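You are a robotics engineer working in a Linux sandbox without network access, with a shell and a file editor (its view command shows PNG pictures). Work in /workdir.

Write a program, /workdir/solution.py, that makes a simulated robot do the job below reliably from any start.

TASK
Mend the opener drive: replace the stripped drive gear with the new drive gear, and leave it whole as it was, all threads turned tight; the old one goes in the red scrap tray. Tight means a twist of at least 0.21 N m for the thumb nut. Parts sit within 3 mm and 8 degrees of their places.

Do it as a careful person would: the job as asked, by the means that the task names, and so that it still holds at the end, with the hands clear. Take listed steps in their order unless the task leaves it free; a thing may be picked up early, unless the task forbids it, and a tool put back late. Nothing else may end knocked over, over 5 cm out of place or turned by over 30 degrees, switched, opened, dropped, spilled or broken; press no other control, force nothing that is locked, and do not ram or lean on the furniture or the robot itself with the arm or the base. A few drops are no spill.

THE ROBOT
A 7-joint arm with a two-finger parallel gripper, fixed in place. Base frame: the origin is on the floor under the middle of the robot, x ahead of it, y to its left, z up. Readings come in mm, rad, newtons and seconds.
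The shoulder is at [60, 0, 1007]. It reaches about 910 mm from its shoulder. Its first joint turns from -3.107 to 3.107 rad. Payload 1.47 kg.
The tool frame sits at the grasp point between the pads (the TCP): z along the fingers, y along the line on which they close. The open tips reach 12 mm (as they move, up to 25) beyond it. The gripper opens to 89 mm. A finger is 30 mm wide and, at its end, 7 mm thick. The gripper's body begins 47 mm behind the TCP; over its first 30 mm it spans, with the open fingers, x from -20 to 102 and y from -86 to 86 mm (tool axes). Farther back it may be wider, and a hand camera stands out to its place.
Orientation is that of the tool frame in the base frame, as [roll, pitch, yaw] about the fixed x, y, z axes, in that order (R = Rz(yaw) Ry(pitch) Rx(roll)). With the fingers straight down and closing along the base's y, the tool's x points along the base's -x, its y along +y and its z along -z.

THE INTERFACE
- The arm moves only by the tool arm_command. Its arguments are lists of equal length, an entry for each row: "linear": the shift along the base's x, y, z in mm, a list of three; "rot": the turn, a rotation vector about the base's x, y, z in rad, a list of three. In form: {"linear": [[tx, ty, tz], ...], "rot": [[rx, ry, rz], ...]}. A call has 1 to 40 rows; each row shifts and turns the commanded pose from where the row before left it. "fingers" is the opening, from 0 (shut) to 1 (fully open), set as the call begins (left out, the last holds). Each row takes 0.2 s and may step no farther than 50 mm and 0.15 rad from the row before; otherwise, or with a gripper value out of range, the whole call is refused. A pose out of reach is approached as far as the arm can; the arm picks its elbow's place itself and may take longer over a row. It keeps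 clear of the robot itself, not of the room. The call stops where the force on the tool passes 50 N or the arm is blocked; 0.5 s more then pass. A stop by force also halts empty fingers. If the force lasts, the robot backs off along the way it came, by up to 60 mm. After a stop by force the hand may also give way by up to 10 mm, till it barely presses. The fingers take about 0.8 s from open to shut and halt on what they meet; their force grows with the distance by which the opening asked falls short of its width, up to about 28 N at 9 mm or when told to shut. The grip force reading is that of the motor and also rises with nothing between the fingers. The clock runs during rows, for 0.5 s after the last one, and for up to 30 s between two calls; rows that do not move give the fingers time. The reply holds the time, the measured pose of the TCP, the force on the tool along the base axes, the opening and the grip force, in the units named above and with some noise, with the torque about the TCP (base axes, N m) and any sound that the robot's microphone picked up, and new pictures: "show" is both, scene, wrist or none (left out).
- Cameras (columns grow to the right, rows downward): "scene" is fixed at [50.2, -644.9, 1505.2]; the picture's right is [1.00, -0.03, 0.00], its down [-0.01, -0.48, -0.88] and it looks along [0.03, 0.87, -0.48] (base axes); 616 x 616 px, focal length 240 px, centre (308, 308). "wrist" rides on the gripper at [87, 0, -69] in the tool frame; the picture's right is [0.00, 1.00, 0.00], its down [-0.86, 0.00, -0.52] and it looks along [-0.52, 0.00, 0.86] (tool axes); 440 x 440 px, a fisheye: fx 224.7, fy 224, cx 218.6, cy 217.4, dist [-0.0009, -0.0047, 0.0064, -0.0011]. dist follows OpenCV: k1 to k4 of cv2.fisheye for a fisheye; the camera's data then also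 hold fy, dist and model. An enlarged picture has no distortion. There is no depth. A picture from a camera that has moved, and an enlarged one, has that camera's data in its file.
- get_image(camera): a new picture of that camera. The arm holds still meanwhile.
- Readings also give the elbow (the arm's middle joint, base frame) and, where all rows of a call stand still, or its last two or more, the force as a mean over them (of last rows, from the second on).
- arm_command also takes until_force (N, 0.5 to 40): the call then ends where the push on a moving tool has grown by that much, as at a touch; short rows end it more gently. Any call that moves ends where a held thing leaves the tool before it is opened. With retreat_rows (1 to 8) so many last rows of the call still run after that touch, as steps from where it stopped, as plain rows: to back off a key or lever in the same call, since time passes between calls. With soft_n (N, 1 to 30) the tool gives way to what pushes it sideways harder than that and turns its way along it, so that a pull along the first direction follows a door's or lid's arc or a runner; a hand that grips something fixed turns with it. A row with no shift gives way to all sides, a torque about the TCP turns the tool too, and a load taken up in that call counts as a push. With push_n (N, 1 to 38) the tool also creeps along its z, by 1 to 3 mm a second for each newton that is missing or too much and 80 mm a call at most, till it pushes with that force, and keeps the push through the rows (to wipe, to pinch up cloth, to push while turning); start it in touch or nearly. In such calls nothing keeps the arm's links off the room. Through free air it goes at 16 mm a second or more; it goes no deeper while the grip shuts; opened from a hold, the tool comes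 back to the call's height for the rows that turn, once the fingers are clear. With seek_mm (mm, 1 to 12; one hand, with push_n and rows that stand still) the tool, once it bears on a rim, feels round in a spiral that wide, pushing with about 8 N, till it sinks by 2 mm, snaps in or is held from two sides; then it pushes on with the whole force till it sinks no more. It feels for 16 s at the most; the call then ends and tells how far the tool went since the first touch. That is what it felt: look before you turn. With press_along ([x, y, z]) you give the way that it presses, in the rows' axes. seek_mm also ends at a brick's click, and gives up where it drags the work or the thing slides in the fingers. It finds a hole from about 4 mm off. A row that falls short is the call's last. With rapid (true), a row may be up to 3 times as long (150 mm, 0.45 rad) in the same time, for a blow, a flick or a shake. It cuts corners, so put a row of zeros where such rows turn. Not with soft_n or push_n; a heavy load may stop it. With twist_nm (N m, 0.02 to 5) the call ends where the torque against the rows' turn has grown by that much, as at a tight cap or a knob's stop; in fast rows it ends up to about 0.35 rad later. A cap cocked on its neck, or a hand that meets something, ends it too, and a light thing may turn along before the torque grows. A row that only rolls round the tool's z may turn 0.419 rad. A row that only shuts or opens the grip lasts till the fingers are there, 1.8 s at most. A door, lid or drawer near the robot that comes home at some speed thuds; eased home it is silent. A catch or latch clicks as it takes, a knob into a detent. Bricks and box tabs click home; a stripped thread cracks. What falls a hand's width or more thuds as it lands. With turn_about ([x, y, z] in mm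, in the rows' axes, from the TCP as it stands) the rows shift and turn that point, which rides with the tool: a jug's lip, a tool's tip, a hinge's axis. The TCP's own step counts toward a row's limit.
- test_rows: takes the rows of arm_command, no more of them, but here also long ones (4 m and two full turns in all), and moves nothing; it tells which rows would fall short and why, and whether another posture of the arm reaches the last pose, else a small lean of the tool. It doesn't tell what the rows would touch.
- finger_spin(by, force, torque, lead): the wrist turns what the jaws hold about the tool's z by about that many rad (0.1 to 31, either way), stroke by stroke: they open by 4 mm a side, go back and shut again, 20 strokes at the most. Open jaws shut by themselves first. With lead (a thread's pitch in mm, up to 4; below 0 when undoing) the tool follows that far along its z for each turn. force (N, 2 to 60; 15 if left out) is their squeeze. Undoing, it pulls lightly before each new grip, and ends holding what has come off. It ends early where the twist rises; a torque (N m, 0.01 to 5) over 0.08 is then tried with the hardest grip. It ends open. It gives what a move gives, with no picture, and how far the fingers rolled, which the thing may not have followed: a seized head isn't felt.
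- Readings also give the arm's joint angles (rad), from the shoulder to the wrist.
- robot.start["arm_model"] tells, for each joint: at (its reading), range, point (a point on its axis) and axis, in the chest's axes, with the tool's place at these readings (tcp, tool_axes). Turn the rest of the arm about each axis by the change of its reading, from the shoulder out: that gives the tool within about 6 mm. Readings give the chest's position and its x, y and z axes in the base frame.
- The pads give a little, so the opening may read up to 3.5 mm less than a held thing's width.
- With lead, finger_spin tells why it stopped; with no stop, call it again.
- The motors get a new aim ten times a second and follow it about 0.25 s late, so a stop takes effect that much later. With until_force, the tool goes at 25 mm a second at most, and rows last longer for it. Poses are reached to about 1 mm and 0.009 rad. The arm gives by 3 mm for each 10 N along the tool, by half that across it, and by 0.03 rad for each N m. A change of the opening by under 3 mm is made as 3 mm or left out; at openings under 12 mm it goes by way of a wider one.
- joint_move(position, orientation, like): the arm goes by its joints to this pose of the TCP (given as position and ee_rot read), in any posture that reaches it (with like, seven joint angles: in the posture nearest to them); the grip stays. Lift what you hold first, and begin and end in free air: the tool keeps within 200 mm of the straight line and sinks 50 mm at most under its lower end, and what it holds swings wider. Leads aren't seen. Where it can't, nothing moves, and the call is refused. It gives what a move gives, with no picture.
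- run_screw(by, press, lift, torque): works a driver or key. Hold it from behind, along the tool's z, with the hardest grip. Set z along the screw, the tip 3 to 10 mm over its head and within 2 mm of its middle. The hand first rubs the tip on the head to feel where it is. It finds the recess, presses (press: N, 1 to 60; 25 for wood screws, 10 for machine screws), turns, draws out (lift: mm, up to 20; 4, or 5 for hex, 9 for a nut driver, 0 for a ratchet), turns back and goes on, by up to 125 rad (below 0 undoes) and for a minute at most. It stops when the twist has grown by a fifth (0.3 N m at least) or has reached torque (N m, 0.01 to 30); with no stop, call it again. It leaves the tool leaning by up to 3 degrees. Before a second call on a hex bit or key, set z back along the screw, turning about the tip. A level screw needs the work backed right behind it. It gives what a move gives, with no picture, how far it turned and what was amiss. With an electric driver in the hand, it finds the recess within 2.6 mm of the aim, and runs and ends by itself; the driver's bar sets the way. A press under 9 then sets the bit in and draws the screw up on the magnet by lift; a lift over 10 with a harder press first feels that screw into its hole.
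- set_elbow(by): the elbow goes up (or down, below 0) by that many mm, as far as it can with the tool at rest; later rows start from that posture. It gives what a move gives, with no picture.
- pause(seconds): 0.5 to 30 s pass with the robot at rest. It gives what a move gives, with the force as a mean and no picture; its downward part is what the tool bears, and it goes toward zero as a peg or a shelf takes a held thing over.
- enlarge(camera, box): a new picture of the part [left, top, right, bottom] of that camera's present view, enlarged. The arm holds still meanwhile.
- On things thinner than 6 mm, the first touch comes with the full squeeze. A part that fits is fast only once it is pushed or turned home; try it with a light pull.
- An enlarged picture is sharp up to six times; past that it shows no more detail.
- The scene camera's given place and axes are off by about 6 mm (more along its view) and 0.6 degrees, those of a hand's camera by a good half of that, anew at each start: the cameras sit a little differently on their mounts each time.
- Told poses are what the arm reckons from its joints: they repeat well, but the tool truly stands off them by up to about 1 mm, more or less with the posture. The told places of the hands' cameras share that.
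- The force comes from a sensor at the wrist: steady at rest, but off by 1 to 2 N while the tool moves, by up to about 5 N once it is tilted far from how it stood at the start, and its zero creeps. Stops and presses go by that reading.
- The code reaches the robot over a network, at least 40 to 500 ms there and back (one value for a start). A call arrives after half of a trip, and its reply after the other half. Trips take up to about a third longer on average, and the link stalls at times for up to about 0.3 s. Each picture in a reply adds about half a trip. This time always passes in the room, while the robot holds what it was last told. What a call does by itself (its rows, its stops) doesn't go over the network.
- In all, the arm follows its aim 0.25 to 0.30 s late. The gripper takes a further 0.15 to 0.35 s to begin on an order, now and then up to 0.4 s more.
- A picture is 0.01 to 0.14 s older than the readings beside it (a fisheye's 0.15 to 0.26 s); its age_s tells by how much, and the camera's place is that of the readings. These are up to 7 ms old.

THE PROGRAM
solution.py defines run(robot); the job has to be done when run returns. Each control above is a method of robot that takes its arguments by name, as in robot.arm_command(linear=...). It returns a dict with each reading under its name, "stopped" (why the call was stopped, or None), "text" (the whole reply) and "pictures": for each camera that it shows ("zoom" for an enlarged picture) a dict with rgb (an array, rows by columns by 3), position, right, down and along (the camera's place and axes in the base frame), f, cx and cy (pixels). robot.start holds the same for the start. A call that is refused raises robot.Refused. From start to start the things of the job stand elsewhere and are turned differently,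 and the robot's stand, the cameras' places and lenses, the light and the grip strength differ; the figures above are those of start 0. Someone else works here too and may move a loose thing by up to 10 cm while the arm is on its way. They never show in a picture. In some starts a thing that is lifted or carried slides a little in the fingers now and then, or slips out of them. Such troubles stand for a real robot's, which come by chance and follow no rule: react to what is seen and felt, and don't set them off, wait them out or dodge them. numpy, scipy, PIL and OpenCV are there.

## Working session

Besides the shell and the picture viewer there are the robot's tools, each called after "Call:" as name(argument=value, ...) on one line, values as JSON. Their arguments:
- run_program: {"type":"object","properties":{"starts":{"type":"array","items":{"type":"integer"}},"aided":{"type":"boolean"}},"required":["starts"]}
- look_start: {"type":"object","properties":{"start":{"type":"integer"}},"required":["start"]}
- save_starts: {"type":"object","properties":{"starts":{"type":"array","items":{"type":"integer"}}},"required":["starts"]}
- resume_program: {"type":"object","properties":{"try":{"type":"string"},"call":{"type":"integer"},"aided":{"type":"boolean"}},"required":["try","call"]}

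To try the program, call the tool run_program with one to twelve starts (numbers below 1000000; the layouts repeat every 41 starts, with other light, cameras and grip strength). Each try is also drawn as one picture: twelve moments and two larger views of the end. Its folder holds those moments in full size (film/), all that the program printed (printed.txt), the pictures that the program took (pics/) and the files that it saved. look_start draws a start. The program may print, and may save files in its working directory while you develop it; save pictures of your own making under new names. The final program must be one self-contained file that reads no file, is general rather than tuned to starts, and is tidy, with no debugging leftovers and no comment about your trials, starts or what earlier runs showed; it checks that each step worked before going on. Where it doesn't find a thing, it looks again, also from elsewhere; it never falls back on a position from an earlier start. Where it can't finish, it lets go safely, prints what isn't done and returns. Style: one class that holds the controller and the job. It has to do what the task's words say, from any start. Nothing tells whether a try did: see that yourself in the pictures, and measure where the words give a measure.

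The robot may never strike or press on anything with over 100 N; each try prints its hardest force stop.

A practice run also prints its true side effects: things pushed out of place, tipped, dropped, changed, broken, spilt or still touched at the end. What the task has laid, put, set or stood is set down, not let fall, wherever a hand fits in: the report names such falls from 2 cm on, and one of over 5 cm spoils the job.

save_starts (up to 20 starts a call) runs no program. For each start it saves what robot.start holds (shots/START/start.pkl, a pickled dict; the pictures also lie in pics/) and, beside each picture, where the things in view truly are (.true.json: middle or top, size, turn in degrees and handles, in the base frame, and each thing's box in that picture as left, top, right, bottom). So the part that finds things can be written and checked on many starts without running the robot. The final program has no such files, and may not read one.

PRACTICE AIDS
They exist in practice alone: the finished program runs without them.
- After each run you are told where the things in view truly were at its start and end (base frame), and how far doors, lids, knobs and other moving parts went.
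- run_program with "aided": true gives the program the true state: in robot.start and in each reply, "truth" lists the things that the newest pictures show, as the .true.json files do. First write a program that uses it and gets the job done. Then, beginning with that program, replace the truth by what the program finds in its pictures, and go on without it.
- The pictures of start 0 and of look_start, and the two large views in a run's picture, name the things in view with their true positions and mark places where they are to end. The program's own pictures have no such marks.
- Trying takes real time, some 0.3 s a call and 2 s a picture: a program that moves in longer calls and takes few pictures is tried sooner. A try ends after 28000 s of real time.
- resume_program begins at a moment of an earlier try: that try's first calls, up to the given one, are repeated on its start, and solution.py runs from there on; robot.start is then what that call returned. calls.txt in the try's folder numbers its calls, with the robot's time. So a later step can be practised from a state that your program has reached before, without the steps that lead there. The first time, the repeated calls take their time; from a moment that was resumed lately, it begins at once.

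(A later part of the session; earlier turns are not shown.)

```bash
cd /workdir; sed -n 830,1223p main.py
```

```text
        if overturned(shape, place):
            tool, waist = tool_axes(heading, lean), place.foot + up * shape.waist
            room = waist[2] - lowest(shape, place) - 1.5 - 15 * abs(np.sin(lean)) - 4 * np.sin(lean)
            return waist - tool @ [-4, 0, reach - min(room, 3)], tool
        tool = turned(np.cross(Z, up)) @ tool_axes(heading, lean)
        tips = place.foot + up * (shape.tips + 15 * abs(np.sin(lean)))
        return tips - tool[:, 2] * reach, tool

    def plan_grasp(self, name):
        """The heading and lean with which a loose part is best gripped."""
        shape, place = SHAPES[name], self.places[name]
        up, turning = place.axes[:, 2], overturned(shape, place)
        obstacles, options = self.obstacles(name, lowest(shape, place)), []
        if turning:
            liked = bearing_of(-up) if up[2] > -0.995 else self.bearing
        else:
            liked = self.bearing if name in ('old', 'new', 'nut') else bearing_of(place.axes[:, 0])
        for heading in liked + np.arange(0, TAU, TAU / 2 if name == 'bracket' else TAU / 32):
            if not turning or abs(level(heading + TAU / 4) @ up) < 0.1:
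                for lean in (0.0, -0.15, 0.15, -TURNING_PITCH, TURNING_PITCH, -0.4, 0.4):
                    tcp, tool = self.grasp(name, place, heading, lean)
                    cost = self.awkwardness(tcp[None], heading, tool, grip_width(shape, place), obstacles)[0]
                    cost += 60 * abs(lean - turning * TURNING_PITCH) + abs(wrap(heading - liked))
                    options.append((cost, heading, lean))
        cost, heading, lean = min(options)
        if cost > 1000:
            raise RuntimeError(f'the {shape.label} lies out of reach')
        return heading, lean

    def hold_pitch(self):
        """The tool's pitch at which the held part is upright."""
        return np.arctan2(-self.hold.axes[0, 2], -self.hold.axes[2, 2])

    def overhang(self, tool):
        """How far the held part or the fingers reach below the TCP with the tool turned that way."""
        part = lowest(SHAPES[self.held], Record(foot=tool @ self.hold.foot, axes=tool @ self.hold.axes))
        return max(-part, 15 * abs(tool[2, 0]) - tip_reach(self.hold.width) * tool[2, 2])

    def carrying(self, point, heading, pitch=None):
        """The tool's pose that stands the held part on a point (or on each of many); upright, or at that pitch."""
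        tool = tool_axes(heading, self.hold_pitch() if pitch is None else pitch)
        return point - tool @ self.hold.foot * [1, 1, 0] + Z * self.overhang(tool), tool

    def plan_rest(self):
        """The tool's pitch for setting the held part down, and the tilt at which that will come to rest: upright
        if the hand can turn it so far that it settles that way, else on its side, else upside down."""
        side = SHAPES[self.held].side
        for tilt, least, slack in ((0.0, -1.0, 0.75), (side, -1.33, 0.17), (-side, -1.33, 0.17), (TAU / 2, -1.0, TAU)):
            exact = wrap(self.hold_pitch() + tilt)
            pitch = np.clip(exact, least, 0.42)
            if abs(pitch - exact) < slack:
                return pitch, tilt

    def crowding(self, name, feet, heading, obstacles):
        """What speaks against a part's standing at each of these places: its neighbours and its distance from the drive."""
        x, y, _ = np.moveaxis(np.abs((obstacles - feet[:, None]) @ turned(Z * heading)), -1, 0)
        room = (np.maximum(x - 63, y - 18) if name == 'bracket' else np.hypot(x, y) - SHAPES[name].radius).min(1)
        return 0.5 * np.maximum(26 - room, 0) + 10 * np.maximum(8 - room, 0) + 0.02 * np.linalg.norm(feet - self.at(-40, -60, 0), axis=1)

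    def bench_spots(self, name, heading):
        """Places on the bench before and beside the drive at which a part, turned that way, is well within its edges."""
        ends = np.abs(level(heading - self.bearing)[:2]) * (45 if name == 'bracket' else 0)
        spots = grid(np.arange(-140, 206 - ends[0], 7), np.arange(-145 + ends[1], 41 - ends[1], 7), [0])
        return placed(spots, self.origin, turned(Z * self.bearing))

    def plan_spot(self, in_tray):
        """Where, with which heading and at which pitch the held part is best set down."""
        name, width, options = self.held, self.hold.width, []
        pitch, tilt = self.plan_rest()
        obstacles = self.obstacles(name, self.origin[2] + TRAY_FLOOR * in_tray)
        if 'bracket' in self.mounted:
            feet = self.bench_spots('bracket', self.bearing)
            kept = feet[np.argmin(self.crowding('bracket', feet, self.bearing, obstacles) + 0.05 * (feet @ -level(self.bearing)))]
            obstacles = np.vstack([obstacles, placed(SHAPES['bracket'].body, kept, turned(Z * self.bearing))])
        for turn in (0.0, -TAU / 4, -TAU / 2):
            heading = self.bearing + turn
            if in_tray:
                feet = placed(grid(span(18, 6), span(18, 6), [TRAY_FLOOR]), self.places['tray'].foot, self.places['tray'].axes)
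            else:
                feet = self.bench_spots(name, heading)
            crowding = self.crowding(name, feet, heading, obstacles)
            feet, crowding = feet[np.argsort(crowding)[:300]], np.sort(crowding)[:300]
            if tilt:
                again = heading + (tilt < 0) * TAU / 2
                crowding += self.awkwardness(feet + Z * 30, again, tool_axes(again, TURNING_PITCH), width, obstacles)
            for lean in (0.0, -0.15, -0.3) if in_tray else (0.0,):
                tcps, tool = self.carrying(feet, heading, pitch + lean)
                costs = crowding + self.awkwardness(tcps, heading, tool, width, obstacles)
                costs += 60 * abs(lean) + 2 * abs(turn)
                options.append((costs.min(), feet[np.argmin(costs)], heading, pitch + lean))
        cost, foot, heading, pitch = min(options, key=lambda option: option[0])
        if cost > 1000:
            raise RuntimeError(f'there is no place within reach for the {SHAPES[name].label}')
        return foot, heading, pitch

    def fitting_heading(self):
        """The heading, easy for the wrist, at which the held part is turned as it was on the drive."""
        if self.held == 'nut':
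            return self.stroke_heading(-WRIST_SWING)
        period = SHAPES[self.held].period
        heading = self.bearing - bearing_of((self.carrying(self.origin, 0.0)[1] @ self.hold.axes)[:, 0])
        headings = heading + period * np.array(sorted(range(-8, 9), key=abs))
        return headings[np.argmax(np.abs(wrist_angle(self.origin, headings)) < 2.1)]

    def stroke_heading(self, wrist):
        """The heading over the shaft at which the last joint stands at that angle."""
        return bearing_of(self.origin - SHOULDER) - TAU / 2 - wrist

    # ------------------------------------------------------------ handling

    def take_hold(self, name):
        """Notes that the part is now in the hand, where the jaws have centred it."""
        place = self.places.pop(name)
        self.mounted.discard(name)
        self.held = name
        self.hold = Record(foot=self.tool.T @ (place.foot - self.tcp) * [1, 0, 1], axes=self.tool.T @ place.axes,
                           width=grip_width(SHAPES[name], place))

    def held_place(self):
        return Record(foot=self.tcp + self.tool @ self.hold.foot, axes=self.tool @ self.hold.axes)

    def held_height(self):
        return self.held_place().foot[2] - self.origin[2]

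    def release(self):
        self.places[self.held] = self.held_place()
        self.open_jaws(self.hold.width + FINGER_PLAY)
        self.rise(step=20)

    def approach(self, name):
        """Brings the open hand over a loose part and measures it from there. Gives heading and lean, or None."""
        for _ in range(3):
            last, (heading, lean) = self.places[name], self.plan_grasp(name)
            tcp, tool = self.grasp(name, last, heading, lean)
            self.travel(tcp, tool, fingers=(grip_width(SHAPES[name], last) + FINGER_PLAY) / FULL_OPENING)
            self.go(tcp + Z * 50, tool, step=20)
            place = self.inspect(name, last)
            if place is None:
                break
            self.note(name, place)
            up = place.axes[:, 2]
            if up @ last.axes[:, 2] > 0.9 and overturned(SHAPES[name], place) == overturned(SHAPES[name], last):
                if name == 'bracket' or abs(up[2]) < 0.9:
                    heading += wrap(bearing_of(place.axes[:, 0] if name == 'bracket' else up) - heading, TAU / 2)
                return heading, lean
        return None

    def pick(self, name):
        """Grips a part, on the shaft or wherever it was just seen, and lifts it. Tells whether it is in the hand."""
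        loose = name not in self.mounted
        if name == 'nut' and not loose:
            return self.unscrew()
        angles = self.approach(name) if loose else (bearing_of(self.places[name].axes[:, 0]), 0.0)
        if angles is None:
            return False
        tcp, tool = self.grasp(name, self.places[name], *angles)
        width = grip_width(SHAPES[name], self.places[name])
        if not loose:
            self.travel(tcp, tool, fingers=(width + FINGER_PLAY) / FULL_OPENING)
        if self.go(tcp, tool, step=5, until_force=8) and self.tcp[2] > tcp[2] + 2.5 or not self.close_jaws(width):
            return False
        self.take_hold(name)
        self.rise(step=6)
        return True

    def set_down(self, in_tray=False):
        """Sets the held part on a free spot of the bench, or in the tray. Tells whether it is left upright."""
        name, shape = self.held, SHAPES[self.held]
        foot, heading, pitch = self.plan_spot(in_tray)
        for _ in range(6):
            self.travel(*self.carrying(foot, heading, pitch))
            if not self.notice_moves():
                self.go(*self.carrying(foot + Z * 50, heading, pitch), step=15)
                touched = self.go(*self.carrying(foot + Z * 12, heading, pitch), step=5, until_force=6)
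                if (touched or self.feel(-20, 3, step=1.5)) and self.tcp[2] - self.overhang(self.tool) < foot[2] + 7:
                    _, tilt = self.plan_rest()
                    rest = Record(foot=foot * [1, 1, 0], axes=tool_axes(heading, self.hold_pitch() + tilt) @ self.hold.axes)
                    self.release()
                    self.places[name] = altered(rest, foot=foot - Z * lowest(shape, rest))
                    return not tilt
                self.taken.append(foot + slab(40, 40, 40))
            foot, heading, pitch = self.plan_spot(in_tray)
        raise RuntimeError(f'no free place was found for the {shape.label}')

    def slide_on(self, seat):
        """Lowers the held part along the shaft to that height, easing it free where it binds. Tells whether it got there."""
        free = self.force
        for attempt in range(9):
            self.feel(seat - 3 - self.held_height(), 10 + attempt)
            if self.held_height() > seat + 1.4:
                self.measure_hold()
            if self.held_height() < seat + 1.4:
                return True
            if self.held_height() > SHAFT_TIP - 0.5:
                return False
            self.shift(Z * 2.5)
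            push = (self.force - free) * [1, 1, 0]
            on_pin = self.held == 'new' and self.held_height() < seat + 11
            if np.linalg.norm(push) > 1.5:
                self.shift(0.7 * push / np.linalg.norm(push))
            elif not on_pin:
                self.shift(level(2.4 * attempt) * (0.8 + 0.1 * attempt))
            if on_pin:
                self.swing(0.08 * attempt * (-1) ** attempt)
        return False

    def put_on(self):
        """Puts the held part on the shaft. Tells whether it is seated, the nut whether it is tight."""
        name, shape, hover = self.held, SHAPES[self.held], self.at(0, 0, CLEAR_HEIGHT)
        stop = shape.seat + THREAD_LENGTH * (name == 'nut')
        for _ in range(3):
            self.travel(*self.carrying(hover, self.fitting_heading()))
            if not self.measure_hold() or abs(self.hold_pitch()) > 0.2:
                break
            self.go(*self.carrying(hover - Z * 5, self.fitting_heading()), step=8)
            if self.slide_on(stop):
                if name == 'nut' and self.held_height() < stop - 1.5 and not self.feel(-3, 6):
                    self.hold = upturned(shape, self.hold)  # only the right way up does it meet the thread
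                    self.rise(step=6)
                    break
                tight = self.screw_on() if name == 'nut' else self.release()
                self.mounted.add(name)
                place = self.on_shaft(name)
                seated = place is None or place.foot[2] < self.seat(name).foot[2] + 2.2
                self.places[name] = self.seat(name) if seated else place
                return seated and (tight or name != 'nut')
            self.rise(step=6)
        self.set_down()
        return False

    def regrip_nut(self, height, wrist):
        """Opens, turns the wrist to that angle and grips the nut, whose foot is at that height, squarely."""
        shape = SHAPES['nut']
        self.open_jaws(shape.width + FINGER_PLAY)
        self.roll(self.wrist - wrist, step=0.4)
        self.settle()
        self.go(*self.grasp('nut', Record(foot=self.at(0, 0, height), axes=np.eye(3)), self.angles(self.aim_tool)[0], 0.0), step=6)
        idle = self.reply
        if not self.close_jaws(shape.width):
            raise InterruptedError
        return idle

    def unscrew(self):
        """Turns the nut off, stroke by stroke under a light pull, and lifts it. Tells whether it came off."""
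        shape = SHAPES['nut']
        height = self.places['nut'].foot[2] - self.origin[2]
        self.travel(self.origin, tool_axes(self.stroke_heading(WRIST_SWING)), fingers=1.0)
        for _ in range(18):
            idle = self.regrip_nut(height, WRIST_SWING)
            self.places['nut'] = Record(foot=self.at(0, 0, height), axes=np.eye(3))
            self.take_hold('nut')
            self.shift(Z * 1.3)
            angle = self.wrist + WRIST_SWING
            self.roll(angle, angle * THREAD_PITCH / TAU)
            height = min(height + angle * THREAD_PITCH / TAU, shape.seat + THREAD_LENGTH + 0.5)
            self.shift(Z * 1.5, wait=2)
            if self.force[2] - idle['force'][2] > -2.5 and not self.feel(6, 6):
                self.rise(step=5)
                return True
            self.shift(-Z * 2.8)
        self.mounted.add('nut')
        self.release()
        return False

    def screw_on(self):
        """Runs the held nut down from the shaft's tip and tightens it. Tells whether it became tight."""
        shape = SHAPES['nut']
        height, tight = shape.seat + THREAD_LENGTH, False
        self.shift(Z * (self.tcp[2] - 1.2 - self.aim[2]))
        start = self.heading
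        self.swing(self.wrist - WRIST_SWING, -2 * WRIST_SWING * THREAD_PITCH / TAU, twist_nm=0.13)
        height -= (start - self.heading) * THREAD_PITCH / TAU
        for _ in range(18):
            self.shift(Z * 1.2)
            idle = self.regrip_nut(height, -WRIST_SWING)
            self.shift(-Z * 1.2)
            start, angle = self.heading, self.wrist - WRIST_SWING
            stopped = self.roll(angle, angle * THREAD_PITCH / TAU, step=0.2, twist_nm=0.13)
            height = max(height - (start - self.heading) * THREAD_PITCH / TAU, shape.seat)
            if stopped and self.tighten(idle['torque'][2]):
                tight = True
                break
        self.open_jaws(shape.width + FINGER_PLAY)
        self.rise()
        return tight

    def tighten(self, zero):
        """Turns on in small steps, reading the twist at rest. Tells whether it got high enough."""
        twists = []
        while len(twists) < 20 and self.wrist < WRIST_SWING + 0.6:
            self.roll(-0.03, wait=2)
            twists.append(self.reply['torque'][2] - zero)
            if twists[-1] > TWIST_AIM:
                return True
        return np.sum(np.array(twists) > TWIST_ENOUGH) >= 2

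    def recover(self, name):
        """Finds a part that has left the fingers: on the shaft, or wherever it fell."""
        if self.held:
            self.places[name] = self.held_place()
        near_shaft = np.linalg.norm((self.tcp - self.origin)[:2]) < 25
        self.open_jaws(SHAPES[name].width + FINGER_PLAY)
        self.pause(2.0)
        self.mounted.discard(name)
        self.places.setdefault(name, self.seat(name))
        place = self.on_shaft(name) if near_shaft else None
        if place is None:
            self.locate(name, fallen=True)
        else:
            self.places[name] = place
            self.mounted.add(name)

    # ------------------------------------------------------------ the job

    def on_bench(self, name):
        place = self.places[name]
        return abs(place.foot[2] - self.origin[2]) < 3 and tilt_of(place.axes) < 0.06

    def scrap(self):
        """Stands the held gear in the tray. Tells whether it is then seen to be in it."""
        self.set_down(in_tray=True)
        self.locate('tray')
        tray = self.places['tray']
        if not self.sight('old', tray.foot, 90):
            self.locate('old')
        return np.abs((self.places['old'].foot - tray.foot) @ tray.axes)[:2].max() < 40

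    def bring(self, name, deliver):
        """Picks a part, rights it if need be, and delivers it or else parks it on the bench. Tries again where
        that fails or the part slips."""
        known = False
        for _ in range(12):
            try:
                if name not in self.mounted and not known:
                    self.locate(name, fallen=True)
                known = False
                if not self.pick(name):
                    if name in self.mounted:
                        raise InterruptedError
                    continue
                self.measure_hold()
                if deliver and abs(self.hold_pitch()) < 0.2 and self.hold.width == SHAPES[name].width:
                    if deliver():
                        return
                elif not self.set_down():
                    known = True
                elif not deliver:
                    return
            except InterruptedError:
                self.recover(name)
                known = True
                if not deliver and self.on_bench(name):
                    return
        raise RuntimeError(f'the {SHAPES[name].label} could not be brought to its place')

    def steps(self):
        """The job, as (what it is, what does it, its arguments)."""
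        return ([('find the drive', self.find_drive, ())]
                + [(f'find the {SHAPES[name].label}', self.locate, (name,)) for name in ('new', 'tray')]
                + [(f'take off the {SHAPES[name].label}', self.bring, (name, None)) for name in STACK[:-1]]
                + [('look at the scrap tray', self.locate, ('tray',)), ('scrap the stripped gear', self.bring, ('old', self.scrap))]
                + [(f'fit the {SHAPES[name].label}', self.bring, (name, self.put_on)) for name in ('new',) + STACK[-2::-1]])

    def withdraw(self):
        """Sets down what is still held and takes the open hand clear."""
        try:
            if self.held:
                self.set_down()
        except (RuntimeError, InterruptedError):
            if self.held and self.reply['grip_width'] > 10:
                self.feel(-max(self.held_height(), 0) - 5, 4, step=4)
            self.open_jaws(FULL_OPENING)
        if self.places:
            self.travel(self.at(0, -90, SURVEY_HEIGHT), tool_axes(self.bearing), fingers=1.0)

    def mend(self):
        steps = self.steps()
        try:
            while steps:
                _, action, arguments = steps[0]
                action(*arguments)
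                steps.pop(0)
        except (RuntimeError, self.robot.Refused) as trouble:
            print(f'Stopped: {trouble}. Not done: {", ".join(step[0] for step in steps)}.')
        else:
            print('The drive is mended and the stripped gear is in the scrap tray.')
        try:
            self.withdraw()
        except (RuntimeError, InterruptedError, self.robot.Refused):
            print('The hand could not be taken all the way clear.')


def run(robot):
    Mechanic(robot).mend()
```

```bash
cd /workdir; cat dbg.py; cat h_flip.py; cat dv.py; cat t1.py; cat an.py; cat ed.py
```

```text
# ======== practice-only logging (never part of the final program) ========
import pickle as _pk, time as _tm, traceback as _tb
np.set_printoptions(precision=2, suppress=True, linewidth=220)
_N = {'nut':'thumb nut','limit':'limit gear','bracket':'shaft bracket','bush':'bronze bushing','old':'stripped drive gear','new':'new drive gear','tray':'red scrap tray'}
_D, _T, _stack = [], {}, []
def _f(v):
    if isinstance(v, Record) and hasattr(v, 'foot'):
        return 'P(%s yaw %.1f tilt %.1f sc %.2f)' % (v.foot, np.degrees(bearing_of(v.axes[:, 0])), np.degrees(tilt_of(v.axes)), getattr(v, 'score', -1))
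    if isinstance(v, Record): return 'view%d' % getattr(v, 'k', -1)
    if isinstance(v, (tuple, list)): return '(' + ', '.join(_f(x) for x in v) + ')'
    if isinstance(v, np.ndarray): return str(v) if v.size < 7 else 'M'
    if isinstance(v, float): return '%.2f' % v
    if isinstance(v, dict): return 'dict'
    if callable(v): return v.__name__
    return str(v)
def _true(name):
    t = _T.get(_N[name])
    if not t: return None
    return t
def _log(*a): print('  ' * len(_stack) + ' '.join(str(x) for x in a))
class _Robot:
    def __init__(s, r):
        s.r, s.start, s.Refused, s.n, s.t = r, r.start, r.Refused, 0, 0
        s.note(r.start)
    def note(s, r):
        s.t = r.get('time_s', s.t)
        for t in r.get('truth') or []: _T[t['name']] = t
    def __getattr__(s, k):
        def f(**kw):
            s.n += 1
            r = getattr(s.r, k)(**kw); s.note(r)
            if k in ('arm_command', 'joint_move'):
                tot = np.sum(kw['linear'], 0) if 'linear' in kw else kw['position']
                ex = {a: b for a, b in kw.items() if a not in ('linear', 'rot', 'position', 'orientation', 'like')}
                _log('.', s.n, 't%.0f' % s.t, np.array(tot), np.sum(kw.get('rot', [[0]]), 0), _f(tuple(ex.items())), '->', r['position'], 'F', r['force'], 'T', r['torque'][2], 'w', r['grip_width'], 'q7', r['joint angles'][6], ('J %s' % r['joint angles'] if abs(abs(r['ee_rot'][0]) - 3.14) + abs(r['ee_rot'][1]) > 0.5 else ''), (r['stopped'] or '')[:90], [x for x in r['text'].split('\n') if x.split(':')[0] not in ('time_s','position','ee_rot','force','mean force','torque','grip_width','finger_force','joint angles','elbow','chest position','chest axes',"joints allow a turn about the tool's z of") and not x.startswith('stopped')] or '')
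            return r
        return f
def _wrap(name):
    g = getattr(Mechanic, name)
    def f(self, *a, **kw):
        _log('>', name, _f(a), kw or '', 't%.0f' % self.robot.t, 'call', self.robot.n); _stack.append(name); c = _tm.process_time()
        try: r = g(self, *a, **kw)
        except BaseException as e:
            _stack.pop(); _log('<', name, 'RAISED', repr(e)); raise
        _stack.pop(); ex = ''
        part = a[0] if a and isinstance(a[0], str) else self.held
        if name in ('inspect', 'on_shaft', 'measure_hold', 'sight') and part and _true(part):
            t = _true(part); p = self.held_place() if name == 'measure_hold' else self.places.get(part) if name == 'sight' else r
            if p is not None:
                ex = 'ERR %s yaw %.1f tilt %.1f vs %s' % (p.foot + p.axes[:, 2] * SHAPES[part].height / 2 - t['centre'], np.degrees(wrap(bearing_of(p.axes[:, 0]) - np.radians(t['yaw']), SHAPES[part].period)), np.degrees(tilt_of(p.axes)), t['tilt'])
            else: ex = 'TRUE %s tilt %s' % (t['centre'], t['tilt'])
        if name == 'measure_hold': ex += ' hold ' + _f(self.hold) + ' pitch %.3f' % self.hold_pitch()
        if name == 'calibrate': ex = 'mount %s %s origin %s %.2f' % (self.mount[:3], self.mount[3:] * 1000, self.origin, np.degrees(self.bearing)) + (' TRUE %s %s' % (_true('bracket')['centre'], _true('bracket')['yaw']) if _true('bracket') else '')
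        _log('<', name, _f(r), ex, 'cpu %.1f' % (_tm.process_time() - c))
        return r
    f.__name__ = name
    setattr(Mechanic, name, f)
for _n in 'approach plan_rest find_drive drive_in calibrate inspect sight locate notice_moves on_shaft measure_hold plan_grasp plan_spot pick set_down slide_on put_on unscrew screw_on tighten recover scrap bring withdraw'.split():
    if hasattr(Mechanic, _n): _wrap(_n)
_look = Mechanic.look
def _look2(self, *a, **kw):
    v = _look(self, *a, **kw); v.k = len(_D)
    _D.append(dict(tag='%d_%s_%s' % (v.k, _stack[-1] if _stack else '', self.held or ''), pic=v.lens, pos=self.reply['position'], rot=self.reply['ee_rot'], w=self.reply['grip_width'], truth=dict(_T), stack=list(_stack), mount=self.mount, origin=self.origin, bearing=self.bearing, held=self.held, hold=self.hold, places=dict(self.places), mounted=set(self.mounted)))
    _log('* view', v.k); return v
Mechanic.look = _look2
_best, _search = best_fit, search
def best_fit(*a):
    r = _best(*a); _log('~ fit', _f(r)); return r
def search(*a):
    r = _search(*a); _log('~ search', getattr(a[1], 'label', 'drive'), _f(r)); return r
def run(robot):
    r = _Robot(robot); m = Mechanic(r)
    try:
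        if 'HOOK' in globals(): HOOK(m)
        m.mend()
    except Exception: _tb.print_exc(); print(_tb.format_exc())
    finally:
        _pk.dump(_D, open('data.pkl', 'wb')); print('END t', r.t, 'calls', r.n, 'views', len(_D))

def _survey(m, name):
    _stack.append('survey_' + name)
    foot = m.places[name].foot
    rel = (foot - m.origin) @ turned(Z * m.bearing)
    for du, dv, h, turn in ((0, 0, 163, 0), (50, 30, 163, -1.57), (-40, -10, 163, -3.14)):
        m.travel(m.at(rel[0] + du, rel[1] + dv, h), tool_axes(m.bearing + turn), fingers=0.5)
        m.look(foot, 110); m.look(foot + Z * 10, SHAPES[name].radius + 14)
    for u, v, turn in ((100, -60, -3.14), (0, -60, 0), (0, 30, -1.57)):
        m.travel(m.at(u, v, SURVEY_HEIGHT), tool_axes(m.bearing + turn), fingers=1.0)
        m.look(); m.look(foot + Z * 10, SHAPES[name].radius + 14)
    _stack.pop()

def _tip(m, name, tilt):
    """Turns a part away from upright."""
    global overturned
    real, shape = overturned, SHAPES[name]
    overturned = lambda s, p: True
    try:
        place = m.places[name]; up = place.axes[:, 2]
        if abs(up[2]) > 0.9:
            obstacles = m.obstacles(name, m.origin[2])
            heading = min((m.bearing - k * TAU / 16 for k in range(9)), key=lambda h: m.awkwardness(m.grasp(name, place, h, 0.25)[0][None], h, tool_axes(h, 0.25), 2 * shape.radius, obstacles)[0])
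        else: heading = bearing_of(up)
        tcp, tool = m.grasp(name, place, heading, 0.25)
        m.travel(tcp, tool, fingers=(2 * shape.radius + 12) / 89)
        m.go(tcp + Z * 50, tool, step=20)
        _stack.append('tip_' + name); m.look(place.foot + up * shape.height / 2, shape.radius + 14); _stack.pop()
        m.go(tcp, tool, step=5, until_force=8)
        if not m.close_jaws(2 * shape.radius): raise RuntimeError('hook grip failed')
        m.take_hold(name); m.rise(step=6)
    finally: overturned = real
    _stack.append('tiphold'); m.look(m.tcp + m.tool @ (m.hold.foot + m.hold.axes[:, 2] * shape.height / 2), shape.radius + 13); _stack.pop()
    m.plan_rest = lambda: (float(np.clip(wrap(m.hold_pitch() + tilt), -1.33 if tilt < 0 else -1.0, 0.42)), tilt)
    aw = m.awkwardness
    m.awkwardness = lambda tcps, h, tool, w, o: aw(tcps, h, tool, w, o) if tilt > 0 or abs(tool[2, 0] + np.sin(0.25)) > 1e-6 else aw(tcps, h + np.pi, tool_axes(h + np.pi, 0.25), w, o)
    try: m.set_down()
    finally: del m.plan_rest, m.awkwardness

def _invert(m, name):
    m.locate(name)
    _tip(m, name, -SHAPES[name].side); _survey(m, name)
    _tip(m, name, TAU / 2); _survey(m, name)

def HOOK(m):
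    s = m.steps()
    def nut():
        _invert(m, 'nut'); m.places['nut'] = upturned(SHAPES['nut'], m.places['nut'])
    def limit():
        _invert(m, 'limit'); m.places['limit'] = upturned(SHAPES['limit'], m.places['limit'])
    def bush():
        _invert(m, 'bush'); 
        m.places['bush'] = m.inspect('bush', m.places['bush']) or m.places['bush']
    m.steps = lambda: s[:4] + [('x', nut, ())] + s[4:5] + [('x', limit, ())] + s[5:7] + [('x', bush, ())] + s[7:]
import pickle,time,re,sys
from main import *
import main
np.set_printoptions(precision=2,suppress=True,linewidth=200)
NAMES={'nut':'thumb nut','limit':'limit gear','bracket':'shaft bracket','bush':'bronze bushing','old':'stripped drive gear','new':'new drive gear','tray':'red scrap tray'}
def load(r): return pickle.load(open(f'runs/{r}/data.pkl','rb'))
def mk(d): return make_view(d['pic'],np.array(d['pos']),Rotation.from_euler('xyz',d['rot']).as_matrix(),d['mount'],d["w"])
def truepose(d,name):
    t=d['truth'][NAMES[name]]
    return Record(foot=np.array(t['centre'])-Z*SHAPES[name].height/2,axes=turned(Z*np.radians(t['yaw'])),tilt=t['tilt'])
def mech(d):
    m=Mechanic.__new__(Mechanic); m.reply={'position':d['pos'],'ee_rot':d['rot'],'grip_width':d['w']}
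    m.mount,m.origin,m.bearing,m.held,m.hold,m.places,m.mounted=d['mount'],d['origin'],d['bearing'],d['held'],d['hold'],dict(d['places']),set(d['mounted'])
    m.look=lambda *a,**k: mk(d); m.travel=lambda *a,**k: None; m.taken=[]
    return m
def draw(v,lines=(),pose=None,text='',size=440,reach=None):
    im=v.lens['rgb'][:,:,::-1].copy(); m=np.isnan(v.channels['light']); im[m]=im[m]*0.6+np.array([0,60,0])
    k=size/im.shape[0]; im=cv2.resize(im,(size,size))
    def dot(q,c):
        q=(q+0.5)*k-0.5
        if abs(q).max()<5000: cv2.circle(im,(int(q[0]*16),int(q[1]*16)),16,c,-1,cv2.LINE_AA,4)
    for l in lines:
        for q in project(v,placed_outline(v,l,*pose)[0]): dot(q,(0,0,255))
        if reach:
            e=find_edges(v,l,*pose,reach); r=misfits([e],*pose)
            for q,x in zip(e.pixels,r): dot(q,(0,255,0) if abs(x)<0.3 else (0,255,255))
    cv2.putText(im,text,(4,14),0,0.45,(0,255,255),1); return im
def sheet(ims,n=4,out='a.png'):
    ims=list(ims)
    while len(ims)%n: ims.append(np.zeros_like(ims[0]))
    im=np.vstack([np.hstack(ims[i:i+n]) for i in range(0,len(ims),n)])
    if im.shape[1]>1800: im=cv2.resize(im,None,fx=1800/im.shape[1],fy=1800/im.shape[1],interpolation=cv2.INTER_AREA)
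    cv2.imwrite(out,im)
from dv import *
import sys
D=load(sys.argv[1]); ks=[int(k) for k in sys.argv[2:]]
sheet([draw(mk(D[k]),text=D[k]['tag']) for k in ks],4)
import sys,re,glob
import numpy as np
for r in sorted(sum([glob.glob('runs/'+a) for a in sys.argv[1:]],[])):
    L=open(r+'/printed.txt').read().split('\n'); print('=====',r,[l for l in L if l.startswith(('END','Stopped','Traceback','The hand'))])
    ctx='';n=None
    for i,l in enumerate(L):
        s=l.strip(); why=None
        if s.startswith('> bring'): ctx=s[8:].split(')')[0]
        if s.startswith('> slide_on'): n=i
        if s.startswith('< slide_on') and i-n>2: why='slide %d calls'%(i-n-1)
        if 'RAISED' in s or re.match(r'< (inspect|on_shaft) None|< (pick|put_on|sight|measure_hold|scrap|unscrew|screw_on|tighten|calibrate|drive_in|slide_on) False|< notice_moves True',s): why=why or '!'
        m=re.search(r'ERR \[([^\]]*)\] yaw (\S+) tilt (\S+) vs (\S+)',s)
        if m:
            e=np.array(m.group(1).split(),float)
            if (np.abs(e).max()>2.3 and not s.startswith('< sight')) or np.abs(e).max()>9 or abs(float(m.group(3))-float(m.group(4)))>2.5 or float(m.group(4))>2: why='err'
        m=re.search(r'sc (\S+)\)',s)
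        if m and s.startswith(('< inspect','< on_shaft')) and float(m.group(1))<0.68: why='low'
        if s.startswith('~ fit') and L[i+1].strip().startswith('< measure_hold') and float(m.group(1))<0.68: why='lowhold'
        if s.startswith('< plan_grasp') and not re.search(r', -?0\.00\)',s): why='lean'
        if s.startswith('< plan_spot') and not re.search(r', -?0\.00\)',s): why='lean'
        if s.startswith('. ') and s.endswith("']") or s.endswith('"]'): why='text'; s=s[:14]+s[s.index('q7'):]
        if s.startswith('. '):
            m=re.search(r' F \[([^\]]*)\]',s)
            if m and np.linalg.norm(np.array(m.group(1).split(','),float))>14: why='force'
        if s.startswith('< calibrate'): why='cal'
        if why: print('  %4d %-8s %-16s %s'%(i+1,why,ctx,s[:200]))
class Ed:
    def __init__(s,f='main.py'): s.f=f; s.s=open(f).read()
    def __call__(s,a,b,n=1):
        assert s.s.count(a)==n,(s.s.count(a),a)
        s.s=s.s.replace(a,b)
    def between(s,a,b,new):
        assert s.s.count(a)==1,(s.s.count(a),a)
        i=s.s.index(a); j=s.s.index(b,i+1); s.s=s.s[:i]+new+s.s[j:]
    def save(s): open(s.f,'w').write(s.s)
```

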